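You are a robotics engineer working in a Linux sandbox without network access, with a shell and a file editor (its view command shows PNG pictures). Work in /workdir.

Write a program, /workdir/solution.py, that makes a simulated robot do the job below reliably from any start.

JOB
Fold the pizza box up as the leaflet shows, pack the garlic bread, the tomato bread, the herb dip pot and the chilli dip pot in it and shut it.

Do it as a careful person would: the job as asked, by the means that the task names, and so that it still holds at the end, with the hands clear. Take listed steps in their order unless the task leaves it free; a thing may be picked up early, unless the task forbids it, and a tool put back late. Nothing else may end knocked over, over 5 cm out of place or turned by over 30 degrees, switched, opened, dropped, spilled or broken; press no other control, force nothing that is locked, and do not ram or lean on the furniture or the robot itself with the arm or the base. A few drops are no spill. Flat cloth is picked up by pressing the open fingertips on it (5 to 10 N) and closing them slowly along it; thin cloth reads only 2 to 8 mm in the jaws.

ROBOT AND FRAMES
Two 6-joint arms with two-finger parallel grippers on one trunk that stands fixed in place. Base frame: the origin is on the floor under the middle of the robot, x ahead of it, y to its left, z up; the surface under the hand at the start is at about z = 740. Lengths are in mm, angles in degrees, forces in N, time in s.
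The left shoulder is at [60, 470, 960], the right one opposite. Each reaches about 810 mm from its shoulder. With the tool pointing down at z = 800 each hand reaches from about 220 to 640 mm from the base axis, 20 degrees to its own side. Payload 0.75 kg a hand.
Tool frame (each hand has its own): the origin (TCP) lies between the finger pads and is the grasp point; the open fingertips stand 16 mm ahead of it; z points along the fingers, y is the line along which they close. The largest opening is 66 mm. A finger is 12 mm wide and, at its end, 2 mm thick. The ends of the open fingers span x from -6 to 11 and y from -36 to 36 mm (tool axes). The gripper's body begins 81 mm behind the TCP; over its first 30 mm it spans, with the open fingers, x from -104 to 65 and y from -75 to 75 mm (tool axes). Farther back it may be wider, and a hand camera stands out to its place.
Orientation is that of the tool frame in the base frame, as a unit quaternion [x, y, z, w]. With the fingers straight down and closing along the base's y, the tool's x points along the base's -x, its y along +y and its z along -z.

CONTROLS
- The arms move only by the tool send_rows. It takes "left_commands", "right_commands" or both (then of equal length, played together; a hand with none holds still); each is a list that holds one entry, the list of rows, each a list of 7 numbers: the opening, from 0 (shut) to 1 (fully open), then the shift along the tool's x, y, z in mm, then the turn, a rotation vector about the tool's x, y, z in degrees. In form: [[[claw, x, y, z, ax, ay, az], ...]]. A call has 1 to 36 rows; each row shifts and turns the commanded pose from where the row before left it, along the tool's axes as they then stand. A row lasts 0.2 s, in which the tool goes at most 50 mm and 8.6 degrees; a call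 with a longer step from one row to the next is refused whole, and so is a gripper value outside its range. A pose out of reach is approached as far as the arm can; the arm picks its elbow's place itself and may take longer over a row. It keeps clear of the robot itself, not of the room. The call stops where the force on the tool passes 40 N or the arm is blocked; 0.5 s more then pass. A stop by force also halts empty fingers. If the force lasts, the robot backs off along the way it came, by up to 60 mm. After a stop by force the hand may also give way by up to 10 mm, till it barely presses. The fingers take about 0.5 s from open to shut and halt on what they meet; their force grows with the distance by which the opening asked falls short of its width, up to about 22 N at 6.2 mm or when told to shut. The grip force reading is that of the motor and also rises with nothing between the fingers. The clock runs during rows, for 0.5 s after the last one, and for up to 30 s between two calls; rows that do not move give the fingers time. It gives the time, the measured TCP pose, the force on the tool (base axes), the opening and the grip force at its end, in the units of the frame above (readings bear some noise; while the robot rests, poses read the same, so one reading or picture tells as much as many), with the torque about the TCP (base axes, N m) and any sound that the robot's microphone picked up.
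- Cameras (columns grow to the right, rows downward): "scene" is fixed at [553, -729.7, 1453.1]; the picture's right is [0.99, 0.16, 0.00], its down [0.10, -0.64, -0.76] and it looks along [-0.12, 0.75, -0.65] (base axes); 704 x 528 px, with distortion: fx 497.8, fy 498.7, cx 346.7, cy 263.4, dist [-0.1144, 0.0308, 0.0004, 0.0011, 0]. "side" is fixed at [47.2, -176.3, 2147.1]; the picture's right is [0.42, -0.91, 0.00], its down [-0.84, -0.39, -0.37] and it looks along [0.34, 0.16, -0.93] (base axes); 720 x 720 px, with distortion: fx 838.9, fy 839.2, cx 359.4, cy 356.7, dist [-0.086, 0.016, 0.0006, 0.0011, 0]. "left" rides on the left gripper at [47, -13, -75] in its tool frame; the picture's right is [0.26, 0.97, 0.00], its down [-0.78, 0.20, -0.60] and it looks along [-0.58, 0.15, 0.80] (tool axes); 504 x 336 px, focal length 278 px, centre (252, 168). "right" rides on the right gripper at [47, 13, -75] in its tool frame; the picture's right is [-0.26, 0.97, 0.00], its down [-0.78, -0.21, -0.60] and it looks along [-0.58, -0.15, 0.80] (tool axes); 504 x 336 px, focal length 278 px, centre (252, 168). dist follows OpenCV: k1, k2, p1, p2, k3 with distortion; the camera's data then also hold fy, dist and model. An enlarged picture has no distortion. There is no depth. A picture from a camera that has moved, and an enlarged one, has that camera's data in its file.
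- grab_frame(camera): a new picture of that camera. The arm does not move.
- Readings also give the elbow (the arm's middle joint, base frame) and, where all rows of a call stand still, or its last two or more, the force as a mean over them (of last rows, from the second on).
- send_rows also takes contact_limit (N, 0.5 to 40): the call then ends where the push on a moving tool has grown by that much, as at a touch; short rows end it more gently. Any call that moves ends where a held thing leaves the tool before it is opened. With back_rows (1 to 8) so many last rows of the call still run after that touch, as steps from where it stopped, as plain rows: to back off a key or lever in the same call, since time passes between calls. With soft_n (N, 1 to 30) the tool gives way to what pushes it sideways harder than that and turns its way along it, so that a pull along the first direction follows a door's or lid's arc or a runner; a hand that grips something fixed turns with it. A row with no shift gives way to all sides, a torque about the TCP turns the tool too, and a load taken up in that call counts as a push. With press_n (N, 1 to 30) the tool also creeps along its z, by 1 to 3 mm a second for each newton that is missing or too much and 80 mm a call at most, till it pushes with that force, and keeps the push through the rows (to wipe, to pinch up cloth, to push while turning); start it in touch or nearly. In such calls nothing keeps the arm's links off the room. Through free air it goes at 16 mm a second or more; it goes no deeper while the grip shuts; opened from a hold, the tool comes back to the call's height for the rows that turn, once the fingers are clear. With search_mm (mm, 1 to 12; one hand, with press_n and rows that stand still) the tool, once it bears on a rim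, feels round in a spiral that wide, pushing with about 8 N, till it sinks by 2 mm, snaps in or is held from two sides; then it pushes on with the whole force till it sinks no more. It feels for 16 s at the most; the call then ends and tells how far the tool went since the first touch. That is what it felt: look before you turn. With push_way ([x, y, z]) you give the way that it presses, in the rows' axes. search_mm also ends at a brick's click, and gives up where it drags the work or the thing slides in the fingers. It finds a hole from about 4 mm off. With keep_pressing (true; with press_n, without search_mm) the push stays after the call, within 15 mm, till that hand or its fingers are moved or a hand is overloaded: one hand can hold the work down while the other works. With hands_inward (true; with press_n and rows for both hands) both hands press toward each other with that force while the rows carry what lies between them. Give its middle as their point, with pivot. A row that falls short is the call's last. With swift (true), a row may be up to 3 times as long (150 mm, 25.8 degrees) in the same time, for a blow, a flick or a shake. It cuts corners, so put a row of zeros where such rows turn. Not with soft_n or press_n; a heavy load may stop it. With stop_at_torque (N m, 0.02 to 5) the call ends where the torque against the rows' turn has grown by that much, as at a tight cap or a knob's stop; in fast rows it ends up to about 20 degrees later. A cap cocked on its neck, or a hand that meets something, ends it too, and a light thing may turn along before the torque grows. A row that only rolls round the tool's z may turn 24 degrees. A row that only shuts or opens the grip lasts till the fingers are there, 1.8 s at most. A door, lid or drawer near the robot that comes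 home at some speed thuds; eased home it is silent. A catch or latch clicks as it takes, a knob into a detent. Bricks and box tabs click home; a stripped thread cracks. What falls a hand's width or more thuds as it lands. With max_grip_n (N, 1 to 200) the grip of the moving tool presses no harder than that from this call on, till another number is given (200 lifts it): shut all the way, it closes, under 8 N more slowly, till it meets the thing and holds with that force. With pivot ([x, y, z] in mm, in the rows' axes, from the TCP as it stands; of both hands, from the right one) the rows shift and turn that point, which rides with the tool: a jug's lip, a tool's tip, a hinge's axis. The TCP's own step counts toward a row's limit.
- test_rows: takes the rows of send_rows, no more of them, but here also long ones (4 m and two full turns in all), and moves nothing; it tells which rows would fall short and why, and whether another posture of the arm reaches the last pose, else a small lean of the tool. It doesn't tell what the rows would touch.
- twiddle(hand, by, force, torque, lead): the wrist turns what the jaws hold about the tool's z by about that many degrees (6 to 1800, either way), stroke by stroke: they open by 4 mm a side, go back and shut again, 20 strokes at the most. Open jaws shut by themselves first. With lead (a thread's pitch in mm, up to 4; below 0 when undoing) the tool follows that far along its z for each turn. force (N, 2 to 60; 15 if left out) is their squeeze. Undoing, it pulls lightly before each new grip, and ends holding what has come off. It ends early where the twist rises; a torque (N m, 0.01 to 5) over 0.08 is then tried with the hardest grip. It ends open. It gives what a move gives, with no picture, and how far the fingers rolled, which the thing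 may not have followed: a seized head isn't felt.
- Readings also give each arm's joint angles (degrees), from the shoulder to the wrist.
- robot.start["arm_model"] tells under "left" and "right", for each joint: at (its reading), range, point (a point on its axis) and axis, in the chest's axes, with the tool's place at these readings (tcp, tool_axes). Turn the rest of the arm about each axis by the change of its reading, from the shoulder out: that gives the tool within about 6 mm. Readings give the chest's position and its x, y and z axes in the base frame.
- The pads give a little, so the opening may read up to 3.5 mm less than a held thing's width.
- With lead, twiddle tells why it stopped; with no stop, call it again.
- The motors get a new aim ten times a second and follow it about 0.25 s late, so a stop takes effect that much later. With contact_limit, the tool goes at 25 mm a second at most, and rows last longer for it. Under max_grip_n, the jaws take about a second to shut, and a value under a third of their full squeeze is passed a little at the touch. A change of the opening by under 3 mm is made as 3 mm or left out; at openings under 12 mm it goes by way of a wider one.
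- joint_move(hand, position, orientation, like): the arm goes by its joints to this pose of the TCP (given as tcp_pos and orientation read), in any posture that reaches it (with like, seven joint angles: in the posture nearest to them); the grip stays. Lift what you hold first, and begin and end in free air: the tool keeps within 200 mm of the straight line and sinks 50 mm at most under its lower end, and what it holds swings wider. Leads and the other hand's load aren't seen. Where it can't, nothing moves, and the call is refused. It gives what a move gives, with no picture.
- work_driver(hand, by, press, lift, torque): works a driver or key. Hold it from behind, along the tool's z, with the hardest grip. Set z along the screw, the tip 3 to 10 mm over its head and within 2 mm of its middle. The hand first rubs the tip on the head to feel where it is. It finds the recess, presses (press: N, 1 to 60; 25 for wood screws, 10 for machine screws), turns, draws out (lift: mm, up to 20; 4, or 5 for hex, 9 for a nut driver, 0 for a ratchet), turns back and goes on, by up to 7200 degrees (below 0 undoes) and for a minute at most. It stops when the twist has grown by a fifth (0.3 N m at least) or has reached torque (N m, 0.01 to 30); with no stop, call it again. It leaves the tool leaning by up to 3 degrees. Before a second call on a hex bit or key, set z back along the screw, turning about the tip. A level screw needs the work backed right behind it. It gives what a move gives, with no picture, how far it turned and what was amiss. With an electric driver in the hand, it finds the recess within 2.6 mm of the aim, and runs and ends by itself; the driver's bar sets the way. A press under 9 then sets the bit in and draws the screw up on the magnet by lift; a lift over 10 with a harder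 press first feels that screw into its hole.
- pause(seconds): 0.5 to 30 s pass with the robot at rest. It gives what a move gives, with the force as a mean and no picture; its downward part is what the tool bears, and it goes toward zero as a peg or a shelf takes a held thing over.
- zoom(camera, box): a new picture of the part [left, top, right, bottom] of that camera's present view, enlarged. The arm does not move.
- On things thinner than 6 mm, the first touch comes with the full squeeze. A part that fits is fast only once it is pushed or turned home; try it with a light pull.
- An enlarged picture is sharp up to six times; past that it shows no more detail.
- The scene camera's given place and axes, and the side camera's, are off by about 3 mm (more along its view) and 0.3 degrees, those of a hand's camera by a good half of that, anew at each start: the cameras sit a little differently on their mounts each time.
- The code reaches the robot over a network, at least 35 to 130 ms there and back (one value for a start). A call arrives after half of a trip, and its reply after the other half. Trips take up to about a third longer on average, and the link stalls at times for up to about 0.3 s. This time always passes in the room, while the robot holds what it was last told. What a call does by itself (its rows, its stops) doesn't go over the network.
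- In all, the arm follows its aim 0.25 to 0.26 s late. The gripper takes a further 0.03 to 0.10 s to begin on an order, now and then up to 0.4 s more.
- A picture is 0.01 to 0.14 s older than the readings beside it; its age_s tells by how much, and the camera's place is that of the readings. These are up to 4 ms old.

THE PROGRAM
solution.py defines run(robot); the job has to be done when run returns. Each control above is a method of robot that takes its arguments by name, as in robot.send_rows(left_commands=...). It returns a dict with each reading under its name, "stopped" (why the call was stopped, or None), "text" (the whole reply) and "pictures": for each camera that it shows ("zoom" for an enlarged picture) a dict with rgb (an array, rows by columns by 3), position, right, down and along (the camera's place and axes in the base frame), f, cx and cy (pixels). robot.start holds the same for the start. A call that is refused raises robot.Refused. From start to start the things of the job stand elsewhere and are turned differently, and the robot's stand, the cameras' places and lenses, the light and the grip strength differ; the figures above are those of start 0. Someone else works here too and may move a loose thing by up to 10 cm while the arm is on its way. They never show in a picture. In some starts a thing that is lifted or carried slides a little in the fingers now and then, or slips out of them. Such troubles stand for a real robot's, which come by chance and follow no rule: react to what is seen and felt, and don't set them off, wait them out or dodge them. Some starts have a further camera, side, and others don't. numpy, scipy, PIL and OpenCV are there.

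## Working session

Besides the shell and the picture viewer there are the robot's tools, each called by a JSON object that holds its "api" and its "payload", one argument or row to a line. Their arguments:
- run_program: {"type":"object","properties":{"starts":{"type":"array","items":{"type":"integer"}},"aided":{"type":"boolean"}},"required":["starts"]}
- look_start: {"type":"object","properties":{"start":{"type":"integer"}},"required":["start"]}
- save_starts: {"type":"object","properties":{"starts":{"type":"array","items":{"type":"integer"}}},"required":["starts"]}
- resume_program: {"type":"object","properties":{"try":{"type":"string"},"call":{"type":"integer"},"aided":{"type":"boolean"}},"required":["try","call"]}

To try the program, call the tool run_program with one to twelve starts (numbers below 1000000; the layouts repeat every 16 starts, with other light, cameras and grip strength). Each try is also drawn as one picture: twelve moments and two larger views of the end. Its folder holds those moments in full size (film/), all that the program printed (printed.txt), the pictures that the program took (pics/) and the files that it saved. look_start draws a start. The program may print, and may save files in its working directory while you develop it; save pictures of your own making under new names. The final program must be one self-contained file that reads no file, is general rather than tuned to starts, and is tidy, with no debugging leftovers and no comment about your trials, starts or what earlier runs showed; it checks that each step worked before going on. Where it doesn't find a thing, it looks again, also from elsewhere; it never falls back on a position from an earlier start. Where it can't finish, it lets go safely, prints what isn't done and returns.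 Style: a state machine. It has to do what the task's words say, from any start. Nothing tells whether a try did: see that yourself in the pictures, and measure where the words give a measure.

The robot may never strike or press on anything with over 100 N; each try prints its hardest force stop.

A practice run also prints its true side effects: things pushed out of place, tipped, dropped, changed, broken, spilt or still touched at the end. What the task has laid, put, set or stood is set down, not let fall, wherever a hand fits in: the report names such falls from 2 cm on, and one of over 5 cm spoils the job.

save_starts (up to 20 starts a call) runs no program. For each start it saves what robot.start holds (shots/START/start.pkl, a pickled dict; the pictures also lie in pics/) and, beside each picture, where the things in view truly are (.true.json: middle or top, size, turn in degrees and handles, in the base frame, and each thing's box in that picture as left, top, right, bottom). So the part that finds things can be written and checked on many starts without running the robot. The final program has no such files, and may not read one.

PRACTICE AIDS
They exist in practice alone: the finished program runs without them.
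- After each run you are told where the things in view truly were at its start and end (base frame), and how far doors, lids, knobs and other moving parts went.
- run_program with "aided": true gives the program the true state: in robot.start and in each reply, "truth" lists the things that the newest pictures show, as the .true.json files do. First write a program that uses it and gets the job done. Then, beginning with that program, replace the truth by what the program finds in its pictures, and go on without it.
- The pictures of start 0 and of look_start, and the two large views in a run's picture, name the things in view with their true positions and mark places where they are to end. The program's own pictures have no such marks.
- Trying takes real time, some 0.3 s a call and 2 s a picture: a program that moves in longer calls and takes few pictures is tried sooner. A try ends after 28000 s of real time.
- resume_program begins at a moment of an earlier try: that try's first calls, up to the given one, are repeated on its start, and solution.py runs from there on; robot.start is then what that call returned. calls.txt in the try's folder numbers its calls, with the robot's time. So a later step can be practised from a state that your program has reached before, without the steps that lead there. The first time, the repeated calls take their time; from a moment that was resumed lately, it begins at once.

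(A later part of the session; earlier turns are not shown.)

```bash
cd /workdir && cat src/f_work.py
```

```text
# ------------------------------------------------- planning, looking and holding

# A move that one arm may make in several postures. `options` lists (cost, posture), `way(posture, box)`
# gives its stations in the room, and the balls from index `shun` on have to keep clear of the box.
Move = namedtuple("Move", "arm options way shun but", defaults=(FINGERS, None))
Choice = namedtuple("Choice", "score room posture balls")
Hold = namedtuple("Hold", "hand spot gap force options")
NO_CHOICE = Choice(-np.inf, -1, None, None)
TOUCHING = len(RADII) - 1
# The share of the way by which dragged card stays behind the fingers.
SLIP = 0.12


def across(out, leans=(0, 8, 16, 24, 32)):
    """Postures that close along `out`, with the wrist leaning to either side."""
    return [(0.6 * abs(lean), turn(out, lean) @ axes(s * cross(out, Z)))
            for s in (1, -1) for lean in sorted({*leans, *(-x for x in leans)})]


def on_box(arm, options, way, shun=FINGERS):
    """A move whose stations are given in the box's frame."""
    return Move(arm, options, lambda posture, box: box.place(way(posture)), shun)


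def corner_lift(R):
    """How much higher than its lowest corner the middle of a leaning fingertip is."""
    return 5.5 * abs(R[2, 0]) * Z


HOLDS = {
    "lid's end": Hold("right", vec(0, -300, 3), 50, 20, [(0.3 * lean + 6 * (s > 0), axes(s * Y, -lean * Y))
                                                         for s in (1, -1) for lean in (10, 20, 30)]),
    "front": Hold("left", vec(0, 170, 3), 50, 20, [(0, axes(s * Y, 15 * Y)) for s in (1, -1)]),
    "floor from behind": Hold("right", vec(0, -55, 2), 12, 18, [(0.3 * t, turn(Y, -t) @ axes(-Y, -lean * Y))
                                                                for lean in (25, 32, 39) for t in (0, 10, 20)]),
    "floor from the front": Hold("left", vec(0, -60, 3.5), 0, 20, [(c, turn(X, -38) @ R) for c, R in across(Y, (0, 8))]),
    "lid": Hold("left", vec(0, -155, 0), 10, 18, [(0.3 * abs(lean - 40), axes(-Y, lean * Y)) for lean in (35, 40, 45)]),
}


class Worker:
    """What the robot knows of box and room, and the moves that all steps of the job share."""

    def __init__(self, robot):
        self.rig = Rig(robot)
        self.left, self.right = self.rig.arms
        self.scene = View(robot.start["pictures"]["scene"])
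        self.room = Room()
        self.box = None
        self.unsure = {}
        self.holding = None
        self.locked = self.just_found = False

    def other(self, arm):
        return self.right if arm is self.left else self.left

    def go(self, arm, *way, **options):
        arm.move(*self.box.place(way), **options)

    # Planning

    def other_balls(self, arm):
        other = self.other(arm)
        return other.balls(other.aim, other.gap)

    def clearance(self, arm, q, gap, obstacles, shun=0, but=None):
        """The least distance of an arm from table, room, box and other arm."""
        balls, (surface, others) = arm.balls(q, gap), obstacles
        least = min(self.room.clearance(balls, RADII, but), (balls[:, 2] - RADII - TABLE)[FINGERS:].min())
        if surface is not None:
            least = min(least, (cdist(balls[shun:], surface).min(1) - RADII[shun:]).min())
        if others is not None:
            least = min(least, (cdist(balls, others) - RADII - RADII[:, None]).min())
        return least

    def choose(self, move, box, others):
        """The posture that leaves the most room, in the joints and around the arm, for its cost."""
        best, obstacles = NO_CHOICE, (box and box.surface(), others)
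        for cost, posture in sorted(move.options, key=lambda option: option[0]):
            q, room = None, 22
            for station in move.way(posture, box):
                if room <= max(best.score + cost, 0):
                    break
                q = move.arm.solve(station.p, station.R, q, rounds=2)
                if q is None:
                    room = -1
                    break
                lead = q if station.push is None else q + give_way(move.arm.shoulder, q, station.push)
                room = min(room, np.degrees(min((lead - LOW).min(), (HIGH - lead).min(), q[4] - 0.09, 0.8 * (q[2] - 0.4))))
                gap = OPEN if station.gap is None else station.gap
                room = min(room, self.clearance(move.arm, q, gap, obstacles, move.shun, move.but) + 3)
            if room > max(best.score + cost, 0):
                best = Choice(room - cost, room, posture, move.arm.balls(q, gap))
        return best

    def posture_for(self, move):
        choice = self.choose(move, self.box, self.other_balls(move.arm))
        if choice is NO_CHOICE:
            raise Trouble(f"the {move.arm.name} arm has no room for its move")
        DEBUG(*(["   posture", move.arm.name, round(choice.room), round(choice.room - choice.score)] if choice.room < 12 else []))
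        return choice.posture

    def swing(self, arm, goal, lowest=85):
        """Goes up, across and down to a station in the room, high enough to clear everything."""
        if not arm.push.any() and arm.is_astray():
            DEBUG("   astray", arm.name, arm.pose()[0] - arm.aimed()[0])
            arm.resync()
        obstacles, best = (self.box and self.box.surface(), self.other_balls(arm)), (np.inf, None, None)
        gap = arm.gap if goal.gap is None else goal.gap
        for via, height in [(via, height) for via in (False, True) for height in range(lowest, 300, 45)]:
            ends = [self.above(arm, *arm.aimed(), height, arm.aim), self.above(arm, goal.p, goal.R, height, None)]
            if ends[0] is None or ends[1] is None:
                continue
            stops = [ends[0][1], *([self.home_joints(arm)] if via else []), ends[1][1]]
            way = stops[:1] + [q for a, b in zip(stops, stops[1:]) for q, _, _ in arm.sweep(a, b, gap, 1.3)]
            rooms = vec(*(min(self.clearance(arm, q, gap, obstacles), arm.pose_at(q)[0][2] - TABLE - 25) for q in way))
            steps = np.arange(len(way))
            lack = (np.minimum(np.minimum(rooms[0] + 3 * steps, rooms[-1] + 3 * steps[::-1]), 14) - rooms).max()
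            if lack < best[0]:
                best = (lack, ends[0][0], stops)
            if lack < 1:
                break
        lack, top, stops = best
        DEBUG(*(["   swing", arm.name, "lacks", lack] if lack > 4 else []))
        if lack > 17:
            raise Trouble(f"the {arm.name} arm has no free way to {np.round(goal.p)}")
        path = arm.line([At(top, push=NO_PUSH)])
        for a, b in zip([path[-1][0], *stops[1:]], stops[1:]):
            path += arm.sweep(a, b, gap)
        arm.trim = np.zeros(6)
        self.rig.play({arm: path + arm.line([At(goal.p)], start=path[-1])})

    @staticmethod
    def above(arm, p, R, height, like):
        """A place that the arm can reach at that height, over p if it can, and its joints there."""
        p = vec(p[0], p[1], max(p[2], TABLE + height))
        for back in range(0, 61, 12):
            place = p + back * unit((arm.shoulder - p) * [1, 1, 0])
            q = arm.solve(place, R, like)
            if q is not None and (q[2] > 0.35 or like is not None):
                return place, q
        return None

    @staticmethod
    def home_joints(arm):
        return arm.solve(vec(310, 440 * arm.side, TABLE + 260), axes(X))

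    def is_parked(self, arm):
        return np.abs(arm.aim - self.home_joints(arm)).max() < 0.05

    def park(self, arm):
        if not self.is_parked(arm):
            self.swing(arm, At(*arm.pose_at(self.home_joints(arm)), OPEN), 130)

    def arrange(self, moves, inset, hold=None):
        """Moves the box, if need be, to where the moves can be made, `inset` from the table's edge or more."""
        def rate(box):
            choices = [self.choose(self.hold_move(hold), box, None)] if hold else []
            for move in moves:
                if not any(choice is NO_CHOICE for choice in choices):
                    beside = hold and move.arm.name != HOLDS[hold].hand
                    choices.append(self.choose(move, box, choices[0].balls if beside else None))
            spare = np.clip(self.room.clearance(box.surface()), 0, 40)
            return (min(spare / 2, *(min(c.room, c.score / 2 + 2) for c in choices)),
                    math.sqrt(spare) + sum(math.sqrt(14 * np.clip(c.room, 0, 14)) - 0.3 * (c.room - c.score) for c in choices))

        nearest = self.room.edge + inset
        for attempt in range(3):
            here = self.box
            room, score = rate(here) if here.origin[0] > nearest - 6 and abs(here.yaw) < 7 else (-1, -np.inf)
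            if room > (5 if attempt == 0 else 2):
                return
            places = [here.at(x, y, 0) for x in max(nearest + 4, 375) + vec(0, 20, 45) for y in range(50, 250, 15)]
            rated = [(rate(box)[1] - 0.02 * np.linalg.norm(box.origin - here.origin), box)
                     for box in places if self.can_slide(box)]
            gain, goal = max(rated + [(score + 3, here)], key=lambda pair: pair[0])
            if gain == -np.inf:
                raise NoRoom("there is no place for the box that suits the next move")
            if goal is here:
                return
            self.slide_box(goal)

    def can_slide(self, goal):
        """Whether the box, on its way there, keeps clear of what else is on the table."""
        rooms = [self.room.clearance(Box(self.box.state + t * (goal.state - self.box.state)).surface())
                 for t in (0, 0.33, 0.67, 1)]
        return min(rooms[1:3]) > min(rooms[0] - 2, 5) and rooms[3] > 8

    def slide_box(self, goal):
        """Takes the locked box along by its front wall. Before that it is dragged, by both hands if it has to turn."""
        DEBUG("slide", self.box.state[:3], "to", goal.state[:3])
        spots = {self.left: vec(0, 93, 27) if self.locked else vec(0, 30, CARD)}
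        if not self.locked and abs(self.box.yaw - goal.yaw) > 4:
            spots[self.right] = vec(0, -250, CARD)
        self.release()
        self.park(self.right)
        ways, beyond = {}, Box(goal.state + (0 if self.locked else SLIP) * (goal.state - self.box.state))
        for arm, spot in spots.items():
            def way(R, box):
                return [b.place([At(spot + corner_lift(R), R, 30 if self.locked else 50)])[0] for b in (box, beyond)]

            R = self.hover(Move(arm, across(Y) if self.locked else across(X) + across(Y), way))
            ways[arm] = start, end = way(R, self.box)
            if self.locked:
                arm.move(start)
                self.pinch(arm, "the front wall", 5)
            else:
                arm.move(At(start.p + 6 * Z), start._replace(step=3), At(push=-10 * Z))
        rows = 6 + int(max(np.linalg.norm(end.p - start.p) for start, end in ways.values()) / 7)
        self.rig.play({arm: arm.line([At(end.p, end.R, push=arm.push + (2 if self.locked else 5) * unit(end.p - start.p),
                                         rows=rows), At(rows=2)]) for arm, (start, end) in ways.items()})
        self.box = goal
        for arm, (start, _) in ways.items():
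            arm.leave(start.gap)
        self.park(self.right)
        self.inspect(self.left, 25)

    # Looking

    def look(self, arm, leeway=4):
        """Brings the box up to date from a picture of a hand's camera."""
        seen = track([arm.view()], self.box, leeway, self.unsure)
        DEBUG_LOOK(self, arm, seen, leeway)
        if seen.count / max(seen.share, 0.01) < 15 and leeway < 10:
            return
        trusted, self.just_found = self.just_found and leeway < 10, False
        if seen.share >= 0.6:
            self.box, self.unsure = seen.box, {}
        elif not trusted:
            raise Trouble("the box does not look as expected")

    def face(self, arm, target, heading, distance=290):
        """Brings a hand's camera to look down at a place in the room, along a level heading if it can."""
        def way(posture, box):
            spin, lean, farther = posture
            R = axes(turn(Z, spin) @ heading, lean * unit((arm.shoulder - target) * [1, 1, 0]))
            sight = R @ unit(vec(-0.5, 0.1 * arm.side, 0.85))
            return [At(target - (distance + farther) * sight + R @ vec(-44, 13 * arm.side, 89), R, OPEN)]

        move = Move(arm, [(abs(spin) / 5 + lean / 3 + farther / 10, (spin, lean, farther)) for lean in (0, 15, 30)
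                          for spin in (0, 25, -25, 50, -50, 90, -90) for farther in (0, 60, 120)], way, 0)
        self.swing(arm, way(self.posture_for(move), self.box)[0])

    def inspect(self, arm, leeway=10, target=None):
        """Looks at the box from its own end of the table."""
        target = target or ((0, 80, 10) if arm is self.left else (0, -240, 10))
        self.face(arm, self.box.P(*target), -arm.side * self.box.V, 290 if arm is self.left else 320)
        self.look(arm, leeway)

    def scene_view(self):
        view = View(self.rig.call("grab_frame", camera="scene")["pictures"]["scene"])
        view.doubt = vec(3, 3, 3)
        return view.placed(self.scene.p, self.scene.R)

    def find_box_again(self):
        """Looks for the box with both hands and the scene camera, doubting the creases last worked on."""
        self.park(self.left)
        self.park(self.right)
        views = [self.scene_view()]
        for arm, v in ((self.left, 40), (self.right, -150)):
            self.face(arm, self.box.P(0, v, 0), -arm.side * self.box.V, 400)
            views.append(arm.view())
            self.park(arm)
        doubted = {name: (angle, max(spread, 15)) for name, (angle, spread) in self.unsure.items()}
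        seen = track(views, self.box, 25, doubted)
        if seen.share < 0.8:
            doubted = {**{name: (self.box[name], 15) for name in NAMES if self.box[name]}, **doubted}
            seen = max(seen, track(views, search_near(views, seen.box), 20, doubted), key=lambda s: s.count)
        DEBUG_LOOK(self, None, seen, 25, views)
        self.box, self.unsure, self.just_found = seen.box, {}, seen.share > 0.8

    # Holding and getting ready

    def pinch(self, arm, what, least=0.8, **options):
        arm.grip(0, max_grip_n=200, **options)
        DEBUG("   pinch", what, arm.width())
        if arm.width() < least:
            raise Trouble(f"the {arm.name} hand has missed {what}")

    def hold_move(self, name):
        hold = HOLDS[name]
        return on_box(getattr(self.rig, hold.hand), hold.options, lambda R: [
            At(hold.spot + corner_lift(R) + up * Z, R, hold.gap) for up in (70, 0)])

    def hold(self, name):
        """Has one hand press a part of the box on the table."""
        self.release()
        move = self.hold_move(name)
        over, down = move.way(self.posture_for(move), self.box)
        self.swing(move.arm, over)
        self.holding = name
        move.arm.move(At(down.p + 5 * Z), down._replace(step=3), At(push=-HOLDS[name].force * Z))
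        if name == "lid":
            self.box, self.unsure["base"] = self.box.folded({"back wall": 0, "lid": 0}), (6, 8)

    def release(self):
        if self.holding:
            name, self.holding = self.holding, None
            if name == "lid":
                self.box = self.box.folded({"base": 0})
                self.unsure.pop("base", None)
                self.unsure.update({"back wall": (15, 12), "lid": (-2, 6)})
            getattr(self.rig, HOLDS[name].hand).leave(up=75)

    def hover(self, move, up=60):
        """Chooses a posture, goes over the move's first station and looks. Returns the posture."""
        posture = self.posture_for(move)
        first = move.way(posture, self.box)[0]
        self.swing(move.arm, first._replace(p=first.p + up * Z, gap=OPEN))
        self.look(move.arm, 10 if self.unsure else 4)
        first = move.way(posture, self.box)[0]
        move.arm.move(At(first.p + up * Z, first.R, first.gap))
        return posture

    def prepare(self, move, hold=None, inset=95, also=(), up=60):
        """Gets box and other hand ready for a move, and hovers over its first station."""
        self.arrange([move, *also], inset, hold)
        held = hold and hold == self.holding and self.other(move.arm).push.any()
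        if not held or self.choose(move, self.box, self.other_balls(move.arm)).room < 8:
            self.release()
            self.park(move.arm if hold else self.other(move.arm))
            if hold:
                self.hold(hold)
        return self.hover(move, up)

    def back_off(self):
        """After trouble: lets go of the box and draws both hands clear."""
        for arm in self.rig.arms:
            p, R = arm.aimed()
            if not self.is_parked(arm):
                arm.move(At(gap=min(arm.width() + 16, OPEN), push=NO_PUSH, rows=3), max_grip_n=200)
                clear = self.above(arm, p - 45 * R[:, 2], R, 0, arm.aim)
                if clear:
                    arm.move(At(clear[0]), step=10)
        self.release()
```

```bash
cd /workdir && cat src/m_job.py && cat dev/dev.py
```

```text
# ------------------------------------------------------------------- the job

# The hand's turn about the vertical, its pitch and roll, and the camera's distance from the blank.
CALIBRATION_VIEWS = [(-135, 30, 0, 330), (-95, 15, 25, 290), (-60, 25, -15, 340), (-10, 0, 0, 280),
                     (0, 25, 20, 330), (50, 15, -25, 280), (95, 25, 10, 340), (135, 35, -10, 300)]
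WALLS = ("near wall", "far wall")
EARS = ("near front ear", "far front ear", "near back ear", "far back ear")
# The states in their order, each with what it achieves and how often it may be entered.
STATES = {"survey": ("finding the blank", 4), "find_things": ("finding the breads and pots", 3),
          "raise_walls": ("raising the side walls", 32), "fold_ears": ("folding the ears in", 10),
          "raise_front": ("raising the front wall", 16), "lock_front": ("locking the inner wall", 9),
          "raise_lid": ("raising back wall and lid", 12), "fold_wings": ("folding wings and flap", 36),
          "lift_lid_off": ("lifting the lid off the table", 6), "pack": ("packing", 14),
          "swing_lid": ("bringing the lid over", 6), "shut": ("shutting the lid", 12), "check": ("the last check", 4)}


class Job(Folder):
    """The states. Each makes one move, sees how it went and returns the next state."""

    def __init__(self, robot):
        super().__init__(robot)
        self.views = []
        self.packed = {}
        self.carrying = None
        self.tries = Counter()

    def calibration_shots(self, arm):
        shots, obstacles = [], (None, self.other_balls(arm))
        for spin, pitch, roll, distance in CALIBRATION_VIEWS:
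            R = turn(Z, (spin - 42) * arm.side) @ axes(X) @ turn(Y, pitch) @ turn(X, roll * arm.side)
            sight = R @ unit(vec(-0.45, 0.15 * arm.side, 0.8))
            p = self.box.P(0, 70 if arm is self.left else -170, 0) - distance * sight + R @ vec(-47, 0, 91)
            p = vec(min(p[0], 520), p[1], max(p[2], TABLE + 110))
            for _ in range(20):
                q = arm.solve(p, R)
                if q is not None and q[2] > 0.6 and self.clearance(arm, q, OPEN, obstacles) > 15:
                    self.swing(arm, At(p, R, OPEN))
                    shots.append(arm.shot())
                    break
                p = p + 20 * unit(vec(330, 200 * arm.side, TABLE + 220) - p)
        self.park(arm)
        return shots

    def survey(self):
        """Finds the blank, and learns from pictures of it where the hands truly are."""
        for arm in self.rig.arms:
            arm.resync()
        self.rig.play({arm: arm.sweep(arm.aim, self.home_joints(arm), OPEN) for arm in self.rig.arms})
        views = [self.scene_view()]
        for arm in self.rig.arms:
            self.face(arm, vec(430, 60 + 60 * arm.side, TABLE), -arm.side * Y, 420)
            views.append(arm.view())
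            views[-1].doubt = vec(20, 20, 10)
            self.park(arm)
        self.box = search_blank(views)
        seen = track(views[:1], self.box, 15, {})
        if seen.count > 100:
            self.box = seen.box
        DEBUG_SURVEY(self, seen)
        self.views = []
        for arm in self.rig.arms:
            shots = self.calibration_shots(arm)
            if arm.calibrate(shots, self.box) < 5:
                raise Trouble(f"the pictures of the {arm.name} hand do not agree on the blank")
            self.views += [arm.in_room(*shot) for shot in shots]
        x = fit_camera(views[0], self.box, self.box.origin, (10, 6, 4, 3), (6, 0.5))[0]
        self.scene = self.scene.moved(x, self.box.origin)
        self.views.append(views[0].moved(x, self.box.origin))
        before = self.box
        self.inspect(self.left, 15)
        if np.abs(self.box.points() - before.points()).max() > 5:
            raise Trouble("the blank has been moved")
        return "find_things"

    def find_things(self):
        """Looks over both ends of the table for the breads, the pots and what stands in the way."""
        for arm, y in ((self.left, 420), (self.right, -270)):
            for x, spin in ((400, 70), (520, 0), (560, -50)):
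                self.face(arm, vec(x, y, TABLE), turn(Z, spin * arm.side) @ X, 380)
                self.views.append(arm.view())
            self.park(arm)
        found = search_things(self.views, self.box)
        self.room.things = {thing.name: thing for thing in found if thing.score > 0.5}
        for view in self.views:
            self.room.carve(view, self.box)
        self.room.build()
        DEBUG_ROOM(self, found)
        if len(self.room.things) < len(THINGS):
            raise Trouble("not all breads and pots are to be seen")
        self.views = []
        return "raise_walls"

    def raise_walls(self):
        """Leaflet, step 2. The walls give way as the ears are folded, and are then set upright again."""
        eared = self.box[EARS[-1]] > 45
        name = next((name for name in WALLS if self.box[name] < 86 - 2 * self.tries[name, eared]), None)
        if name is None:
            return "raise_front" if eared else "fold_ears"
        if self.box[name] < 15:
            self.pry(self.left, name)
        elif self.box[name] < 42:
            self.bend(self.left, name, 15 if self.box[name] < 30 else 30, 2, 55)
        elif eared:
            self.tries[name, eared] += 1
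            self.bend(self.left, name, 12, 4, 88)
        else:
            self.press_over(self.left, name, 152 + 6 * self.tries[name, eared], "floor from behind")
            self.unsure.update({ear: (-14, 8) for ear in EARS if PANELS[ear][0] == name})
            self.tries[name, eared] += 1
        self.inspect(self.left, 25)
        return "raise_walls"

    def fold_ears(self):
        """Leaflet, step 3."""
        name = next((name for name in EARS if self.box[name] < 62), None)
        if name is None:
            return "raise_walls"
        try:
            self.arrange([self.ear_move(self.left, name)[0]], 72, "lid's end")
            arm, hold = self.left, "lid's end"
        except NoRoom:
            arm, hold = self.right, "front"
        self.turn_ear(arm, name, hold)
        self.inspect(arm, 10, (0, -20, 10))
        return "fold_ears"

    def raise_front(self):
        """Leaflet, step 4."""
        if self.box["front wall"] > 32:
            return "lock_front"
        if self.box["front wall"] + self.box["wall top"] + self.box["inner wall"] < 11:
            self.pry(self.left, "inner wall")
            self.unsure.update({"inner wall": (13, 10), "wall top": (5, 2)})
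        else:
            self.lift_front()
        self.inspect(self.left)
        return "raise_front"

    def is_locked(self):
        """Only its tabs keep the front wall upright with the inner wall turned down."""
        return self.box["front wall"] > 78 and self.box["front wall"] + self.box["wall top"] + self.box["inner wall"] > 245

    def lock_front(self):
        """Leaflet, step 5."""
        if not self.is_locked():
            if min(self.box["near wall"], self.box["far wall"]) < 80:
                return "raise_walls"
            self.roll_front()
            self.press_tabs_home()
            self.inspect(self.left)
            return "lock_front"
        self.locked = True
        self.press_down(vec(0, 90, 51), X, 30, 28, 8)
        self.box = self.box.folded({"front wall": 89, "wall top": 88, "inner wall": 92})
        return "raise_lid"

    def raise_lid(self):
        """Leaflet, step 6."""
        if self.box["flap"] < 15:
            self.pry(self.right, "flap", "floor from the front")
            self.inspect(self.right)
            return "raise_lid"
        self.lift_lid()
        self.inspect(self.right, 15)
        return "fold_wings"

    def fold_wings(self):
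        """Leaflet, step 7."""
        name = next((name for name, least in LID_EDGES.items() if self.box[name] < least), None)
        if name is None:
            return "lift_lid_off"
        if self.box[name] < 15:
            self.pry(self.right, name, "lid")
        elif name == "flap":
            self.bend(self.right, name, 36, 8, 73, "lid", 22)
        elif self.box[name] < 45:
            self.bend(self.right, name, 30, 0, 58, "lid", 22)
        else:
            self.press_over(self.right, name, 160 if self.box[name] < 75 else 168, "lid")
        self.inspect(self.right)
        return "fold_wings"

    def lift_lid_off(self):
        """Leaves the lid standing off the table, ready to be shut."""
        self.release()
        self.park(self.left)
        self.inspect(self.right, 15)
        if self.box["back wall"] + self.box["lid"] > 10:
            return "pack"
        self.prop_lid()
        return "lift_lid_off"

    def packing_move(self, arm, name):
        """Taking a thing from where it was last seen and setting it in its place."""
        thing, slot = self.room.things[name], vec(*THINGS[name][1], CARD + 0.5)

        def way(posture, box):
            yaw, lean, s = posture
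            now = self.room.things[name]
            along = turn(Z, yaw + (now.yaw if now.is_bread else 0)) @ X
            pick, put = (At(p + 5 * Z + corner_lift(R) + 8 * R[:, 2] * [1, 1, 0], R, gap) for p, R, gap in (
                (now.p + self.floor_under(now, box) * Z, axes(along, lean * along), OPEN),
                (box.P(*slot), box.B @ axes(s * Y, lean * s * Y), 60)))
            watch = pick._replace(p=pick.p + 40 * Z - 40 * pick.R[:, 2] - 35 * along)
            return [put, put._replace(p=put.p + 70 * Z), pick, watch]

        return Move(arm, [(0.5 * abs(lean), (yaw, lean, s)) for yaw in ((0, 180) if thing.is_bread else range(0, 360, 30))
                          for lean in (0, 10, -10, 18, -18, 26, -26, 34, -34, 42, -42) for s in (1, -1)], way, 4, name)

    @staticmethod
    def floor_under(thing, box):
        return CARD if np.abs((thing.p - box.origin) @ box.B).max() < 90 else 0

    def find_thing(self, arm, name, reach, least=0.45):
        """Looks for a thing near where it was. Returns how far from there it is seen: infinite if it is not."""
        others = [thing for thing in {**self.room.things, **self.packed}.values() if thing.name != name]
        before = self.room.things[name]
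        seen = search_thing([arm.view()], self.box, name, before.p, reach, others)
        DEBUG_THING(self, seen)
        if seen.score < least:
            return np.inf
        self.room.things[name] = seen._replace(yaw=before.yaw + (seen.yaw - before.yaw + 90) % 180 - 90)
        return np.linalg.norm(seen.p - before.p)

    def close_in(self, arm, name, way):
        """Brings the fingers right over a thing, looking till two looks agree. Tells whether they did."""
        self.swing(arm, way()[3])
        if self.find_thing(arm, name, 30) > 20:
            return False
        for _ in range(3):
            pick = way()[2]
            arm.move(pick._replace(p=pick.p + 27 * Z))
            arm.settle()
            shift = self.find_thing(arm, name, 24, 0.25)
            if not 4 < shift < 15:
                return shift <= 4
        return False

    def pack(self):
        """Sets the next thing in the box."""
        name = next((name for name in THINGS if name not in self.packed), None)
        if name is None:
            return "swing_lid"
        thing = self.room.things[name]
        arm = self.left if thing.is_bread else self.right
        self.release()
        self.park(self.other(arm))
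        self.face(arm, thing.p, unit((thing.p - arm.shoulder) * [1, 1, 0]), 300)
        if self.find_thing(arm, name, 130) == np.inf:
            raise Trouble(f"the {name} is not where it was")
        move = self.packing_move(arm, name)
        self.arrange([move], 95)
        self.park(self.other(arm))
        posture = self.posture_for(move)
        if not self.close_in(arm, name, lambda: move.way(posture, self.box)):
            return "pack"
        put, over_put, pick, _ = move.way(posture, self.box)
        arm.move(pick._replace(p=pick.p + 20 * Z), pick, step=6)
        arm.grip(0, 3, max_grip_n=4 if thing.is_bread else 12)
        width = arm.width()
        DEBUG_W(arm, True)
        if not 34 < width < 58:
            raise Trouble(f"the fingers have missed the {name}")
        self.carrying = arm, self.room.things.pop(name), pick
        arm.move(At(pick.p + 30 * Z), step=10, max_grip_n=5.5 if thing.is_bread else 14)
        self.swing(arm, over_put._replace(gap=0), 75)
        arm.move(At(put.p + 15 * Z), step=12)
        arm.settle()
        arm.move(At(put.p), step=4)
        self.carrying = None
        self.room.things[name] = Thing(name, *self.box.P(*THINGS[name][1], 0)[:2], self.box.yaw + 90, 1)
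        DEBUG_W(arm, True)
        arm.grip(width + 10, 3)
        arm.move(At(over_put.p), max_grip_n=200)
        self.face(arm, self.box.P(*THINGS[name][1], 20), -arm.side * self.box.V, 260)
        self.look(arm, 10)
        if self.find_thing(arm, name, 30) < 20:
            self.packed[name] = self.room.things.pop(name)
        return "pack"

    def put_back(self):
        """Sets a thing that is still in the fingers down where it was taken from."""
        (arm, thing, pick), self.carrying = self.carrying, None
        if arm.width() < 30:
            self.room.things[thing.name] = thing._replace(x=arm.pose()[0][0], y=arm.pose()[0][1])
            return
        with suppress(Trouble):
            self.swing(arm, pick._replace(p=pick.p + 30 * Z, gap=0), 75)
            arm.move(At(pick.p), step=5)
        self.room.things[thing.name] = thing

    def swing_lid(self):
        """Leaflet, step 8, till the lid stands ajar."""
        if self.box["back wall"] + self.box["lid"] >= 135:
            self.back_up_lid()
        elif min(self.box["near wing"], self.box["far wing"]) < 82:
            return "fold_wings"
        else:
            self.bring_lid_over()
        return "shut"

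    def is_shut(self):
        return self.box["back wall"] + self.box["lid"] > 171 and min(self.box[name] for name in LID_EDGES) > 60

    def shut(self):
        """The rest of step 8."""
        if self.is_parked(self.right):
            return "check" if self.is_shut() else "swing_lid"
        self.press_lid_shut()
        self.park(self.right)
        self.inspect(self.left, 20)
        return "shut"

    def check(self):
        """Sees from the other side that the lid stays shut with the hands clear."""
        self.park(self.left)
        self.rig.wait(5)
        self.unsure.update({"lid": (self.box["lid"], 12), **{name: (self.box[name], 15) for name in LID_EDGES}})
        self.inspect(self.right, 15, (0, 0, 40))
        self.park(self.right)
        return "done" if self.is_shut() else "swing_lid"

    def recover(self):
        """Lets go, draws the hands clear and sees how the box now stands."""
        if self.carrying:
            self.put_back()
        self.back_off()
        if self.room.edge is not None:
            self.find_box_again()

    def give_up(self, state):
        for step in (self.back_off, lambda: self.park(self.left), lambda: self.park(self.right)):
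            with suppress(Trouble, self.rig.robot.Refused):
                step()
        names = list(STATES)
        print("Not done:", ", ".join(STATES[name][0] for name in names[names.index(state):]))


def run(robot):
    job, state, entered = Job(robot), "survey", Counter()
    state = DEBUG_START(job)
    while state != "done":
        entered[state] += 1
        if entered[state] > STATES[state][1]:
            return job.give_up(state)
        DEBUG_STATE(job, state)
        try:
            state = getattr(job, state)()
        except (Trouble, robot.Refused, ValueError) as trouble:
            print(f"While {STATES[state][0]}: {trouble}")
            DEBUG_TROUBLE(job)
            try:
                job.recover()
            except (Trouble, robot.Refused, ValueError) as trouble:
                print(f"While drawing back: {trouble}")
    print("The box is folded, packed and shut.")

# development helpers, appended after the src modules
import pickle, os, time, glob, sys, types, traceback
np.set_printoptions(precision=1, suppress=True, linewidth=200)
DEV = dict(stop=None, resume=None, max_trouble=3, until=None)
class _Halt(BaseException): pass
import builtins
_log = open('log.txt', 'w')
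def print(*a, **k):
    s = ' '.join(map(str, a)); _log.write(s + '\n'); _log.flush()
    if s.startswith(('While', 'Not done', 'The box', 'HALT')): builtins.print(s[:200])
def DEBUG(*a):
    if a: print(*a)
_call = Rig.call
_seen = Counter()
def _logged(self, control, **kw):
    self.n = n = getattr(self, 'n', 0) + 1
    try: r = _call(self, control, **kw)
    except Stopped as e:
        print('  STOP', n, control, str(e)[:250].replace('(the readings are from after the stop); the commanded pose is now the measured one', '')); raise
    except self.robot.Refused as e:
        self.n -= 1; print('  REFUSED', n, control, str(e)[:150]); raise
    if r.get('pictures') and 'truth' in r: self.tr = {t['name']: t for t in r['truth']}
    if r.get('stopped'): print('  STOP', self.n, r['stopped'][:150])
    for l in r['text'].split('\n'):
        if l.strip() and not l.startswith(('left_', 'right_', 'time_s', 'chest', 'stops so far', 'left joints', 'right joints')) and control not in ('grab_frame', 'zoom'):
            key = ''.join(c for c in l if not c.isdigit())[:25]
            _seen[key] += 1
            if _seen[key] < 6 or 'heard' in l: print('  >>', self.n, l[:220])
    return r
Rig.call = _logged
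SHORT = {'base': 'tip', 'near wall': 'nW', 'far wall': 'fW', 'near front ear': 'nFE', 'far front ear': 'fFE', 'near back ear': 'nBE', 'far back ear': 'fBE', 'front wall': 'FW', 'wall top': 'WT', 'inner wall': 'IW', 'back wall': 'BW', 'lid': 'lid', 'near wing': 'nWg', 'far wing': 'fWg', 'flap': 'flap'}
def _true(rig):
    T = getattr(rig, 'tr', {}); out = {}
    for name in NAMES:
        k = 'pizza box ' + name.replace('near wall', 'right side').replace('far wall', 'left side').replace('near', 'right').replace('far', 'left').replace('wing', 'lid wing').replace('flap', 'lid flap')
        if k in T and 'now' in T[k]: out[name] = T[k]['now']
    b = T.get('pizza box')
    if b: out['base'] = b['tilt']; out['pose'] = vec(*b['centre'][:2], b['yaw'] % 360 - 180)
    return out
def _plain(v): return dict(rgb=v.rgb, p=v.p, R=v.R, f=v.f, c=v.c, dist=v.dist, doubt=v.doubt)
_view = Arm.view
def _keep(self):
    self.last = _view(self); return self.last
Arm.view = _keep
def DEBUG_LOOK(job, arm, seen, leeway, views=None):
    T = _true(job.rig); b = seen.box; n = job.rig.n
    pickle.dump(dict(views=[_plain(v) for v in views or [arm.last]], before=job.box.state, leeway=leeway, unsure=job.unsure, after=b.state, true=T), open(f'look_{n:04d}.pkl', 'wb'))
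    show = [k for k in NAMES if k in job.unsure or (k in T and abs(T[k] - b[k]) > (12 if 'ear' in k else 5) and not (job.locked and k in ('wall top', 'inner wall')))]
    print(f"  look {n} {arm.name[0] if arm else '*'} {seen.share:.2f}/{seen.count}", b.state[:3], 'err', (b.state[:3] - T['pose']) if 'pose' in T else '',
          ' '.join(f"{SHORT[k]} {b[k]:.0f}" + (f"/{T[k]:.0f}" if k in T else '') for k in show))
_w = []
def DEBUG_W(arm, end=False):
    _w.append(round(arm.width(), 1))
    if end: print('   w', *_w); _w.clear()
def DEBUG_MISS(job, arm): print('   miss', (arm.pose()[0] - arm.aimed()[0]) @ job.box.B, 'F', arm.read('contact_force') @ job.box.B)
def snap(job, P, half=170, cam='side'):
    rig = job.rig; v = View(DEV['pics0'][cam]); q = v.project(np.array(P, float)); w, h = v.size
    r = half * v.f[0] / np.linalg.norm(P - v.p)
    return rig.call('zoom', camera=cam, box=[int(max(0, q[0] - r * w / h)), int(max(0, q[1] - r)), int(min(w, q[0] + r * w / h)), int(min(h, q[1] + r))])
def DEBUG_SNAP(job, tag):
    if not hasattr(job.rig, 'tr'): return
    T = {}
    for cam in ('side', 'scene'): snap(job, job.box.P(0, -50, 80), 190, cam); T.update(_true(job.rig))
    print('  snap', job.rig.n, tag, T.get('pose'), ' '.join(f"{SHORT[k]} {T[k]:.0f}" for k in NAMES if k in T and 'ear' not in k))
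def tell(job, tag, arm=None, at=(0, 60, 30), half=150, cams=('side',)):
    T = {}
    for cam in cams: snap(job, job.box.P(*at), half, cam); T.update(_true(job.rig))
    s = f"{job.rig.n} {tag} {T.get('pose')} " + ' '.join(f"{SHORT[k]} {T[k]:.0f}" for k in NAMES if k in T and abs(T[k]) > 0.6)
    if arm: s += f" | p{(arm.pose()[0] - job.box.origin) @ job.box.B} d{(arm.pose()[0] - arm.aimed()[0]) @ job.box.B} w{arm.width()} F{(arm.read('contact_force') @ job.box.B).round()}"
    print(s)
def DEBUG_TELL(job, *a, **k):
    if hasattr(job.rig, 'tr'): tell(job, *a, **k)
def DEBUG_SURVEY(job, seen): print('survey', job.box.state[:3], seen.share, seen.count, _true(job.rig).get('pose'))
def DEBUG_ROOM(job, found):
    print('edge', job.room.edge, *[f"{t.name[:4]} {t.x:.0f},{t.y:.0f},{t.yaw:.0f} s{t.score:.2f};" for t in found])
    pickle.dump(([_plain(v) for v in job.views], job.box.state), open('survey.pkl', 'wb'))
    h = (job.room.distance < 0).sum(2); cv2.imwrite('room.png', cv2.resize(cv2.applyColorMap((h * 6).astype(np.uint8), cv2.COLORMAP_JET)[::-1, ::-1], None, fx=4, fy=4, interpolation=0))
def DEBUG_THING(job, t):
    T = getattr(job.rig, 'tr', {}).get(t.name)
    pickle.dump(dict(views=[_plain(a.last) for a in job.rig.arms], box=job.box.state, seen=tuple(t), true=T), open(f'thing_{job.rig.n:04d}.pkl', 'wb'))
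    print(f"  thing {job.rig.n} {t.name[:4]} {t.x:.0f},{t.y:.0f},{t.yaw:.0f} s{t.score:.2f}", T and (T['centre'], T['yaw'], T['tilt']))
def _reg():
    m = types.ModuleType('devmod'); sys.modules['devmod'] = m
    for k, v in list(globals().items()):
        if isinstance(v, type) and v.__module__ in (__name__, 'devmod', 'builtins') and k in ('Job', 'Folder', 'Worker', 'Rig', 'Arm', 'View', 'Box', 'Room', 'Thing'): v.__module__ = 'devmod'; setattr(m, k, v)
def DEBUG_START(job):
    DEV['t0'] = time.time(); DEV['troubles'] = 0
    if DEV['resume']:
        _reg(); robot = DEV['robot']
        if isinstance(DEV['resume'], list):
            def far(c):
                r = pickle.load(open(glob.glob(f'/workdir/runs/{c[0]}*/state_{c[1]}.pkl')[0], 'rb'))[0].rig.reading
                return abs(r['time_s'] - robot.start['time_s']) + sum(np.abs(np.subtract(r[k], robot.start[k])).sum() for k in ('left_tcp_pos', 'right_tcp_pos'))
            DEV['resume'] = min(DEV['resume'], key=far)
        run, n = DEV['resume']; print('resume', run, n)
        old, state, DEV['pics0'] = pickle.load(open(glob.glob(f'/workdir/runs/{run}*/state_{n}.pkl')[0], 'rb'))
        job.just_found = False; job.__dict__.update(old.__dict__); job.rig.robot, job.rig.reading = robot, robot.start
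        r = Room(); job.room.x, job.room.y, job.room.z = r.x, r.y, r.z
        if 'exp' in DEV: DEV['exp'](job); raise _Halt
        return state
    DEV['pics0'] = {k: v for k, v in job.rig.robot.start['pictures'].items() if k in ('side', 'scene')}
    return 'survey'
def DEBUG_STATE(job, state):
    rig = job.rig; n = getattr(rig, 'n', 0)
    if n and state != 'find_things':
        _reg(); robot, rig.robot = rig.robot, None
        keep = [a.__dict__.pop('last', None) for a in rig.arms]; big = {k: job.room.__dict__.pop(k) for k in 'xyz'}
        job.room.distance = job.room.distance.astype(np.float32); sc = job.scene; job.scene = sc.placed(sc.p, sc.R)
        for k in ('rgb', 'smooth', 'light', 'warm', 'hidden', 'card', 'table', 'evidence'): job.scene.__dict__.pop(k, None)
        pickle.dump((job, state, DEV['pics0']), open(f'state_{n}.pkl', 'wb')); rig.robot = robot; job.room.__dict__.update(big)
        for a, k in zip(rig.arms, keep): a.last = k
    print(f"== {state} @{n} t={rig.reading['time_s']:.0f} real={time.time() - DEV['t0']:.0f}", flush=True)
    if state == DEV['until']:
        if 'then' in DEV: DEV['then'](job)
        raise _Halt
def DEBUG_TROUBLE(job):
    print('   at', ' < '.join(f.name for f in traceback.extract_tb(sys.exc_info()[2])[:0:-1]))
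    try: DEBUG_SNAP(job, 'trouble')
    except Exception as e: print(e)
    DEV['troubles'] += 1
    if DEV['troubles'] > DEV['max_trouble']: raise _Halt
_run = run
def run(robot):
    DEV['robot'] = robot
    if DEV['resume']: Job.__init__ = lambda self, robot: None
    try: _run(robot)
    except _Halt: print('HALT')
    except Exception: print(traceback.format_exc()); raise
```

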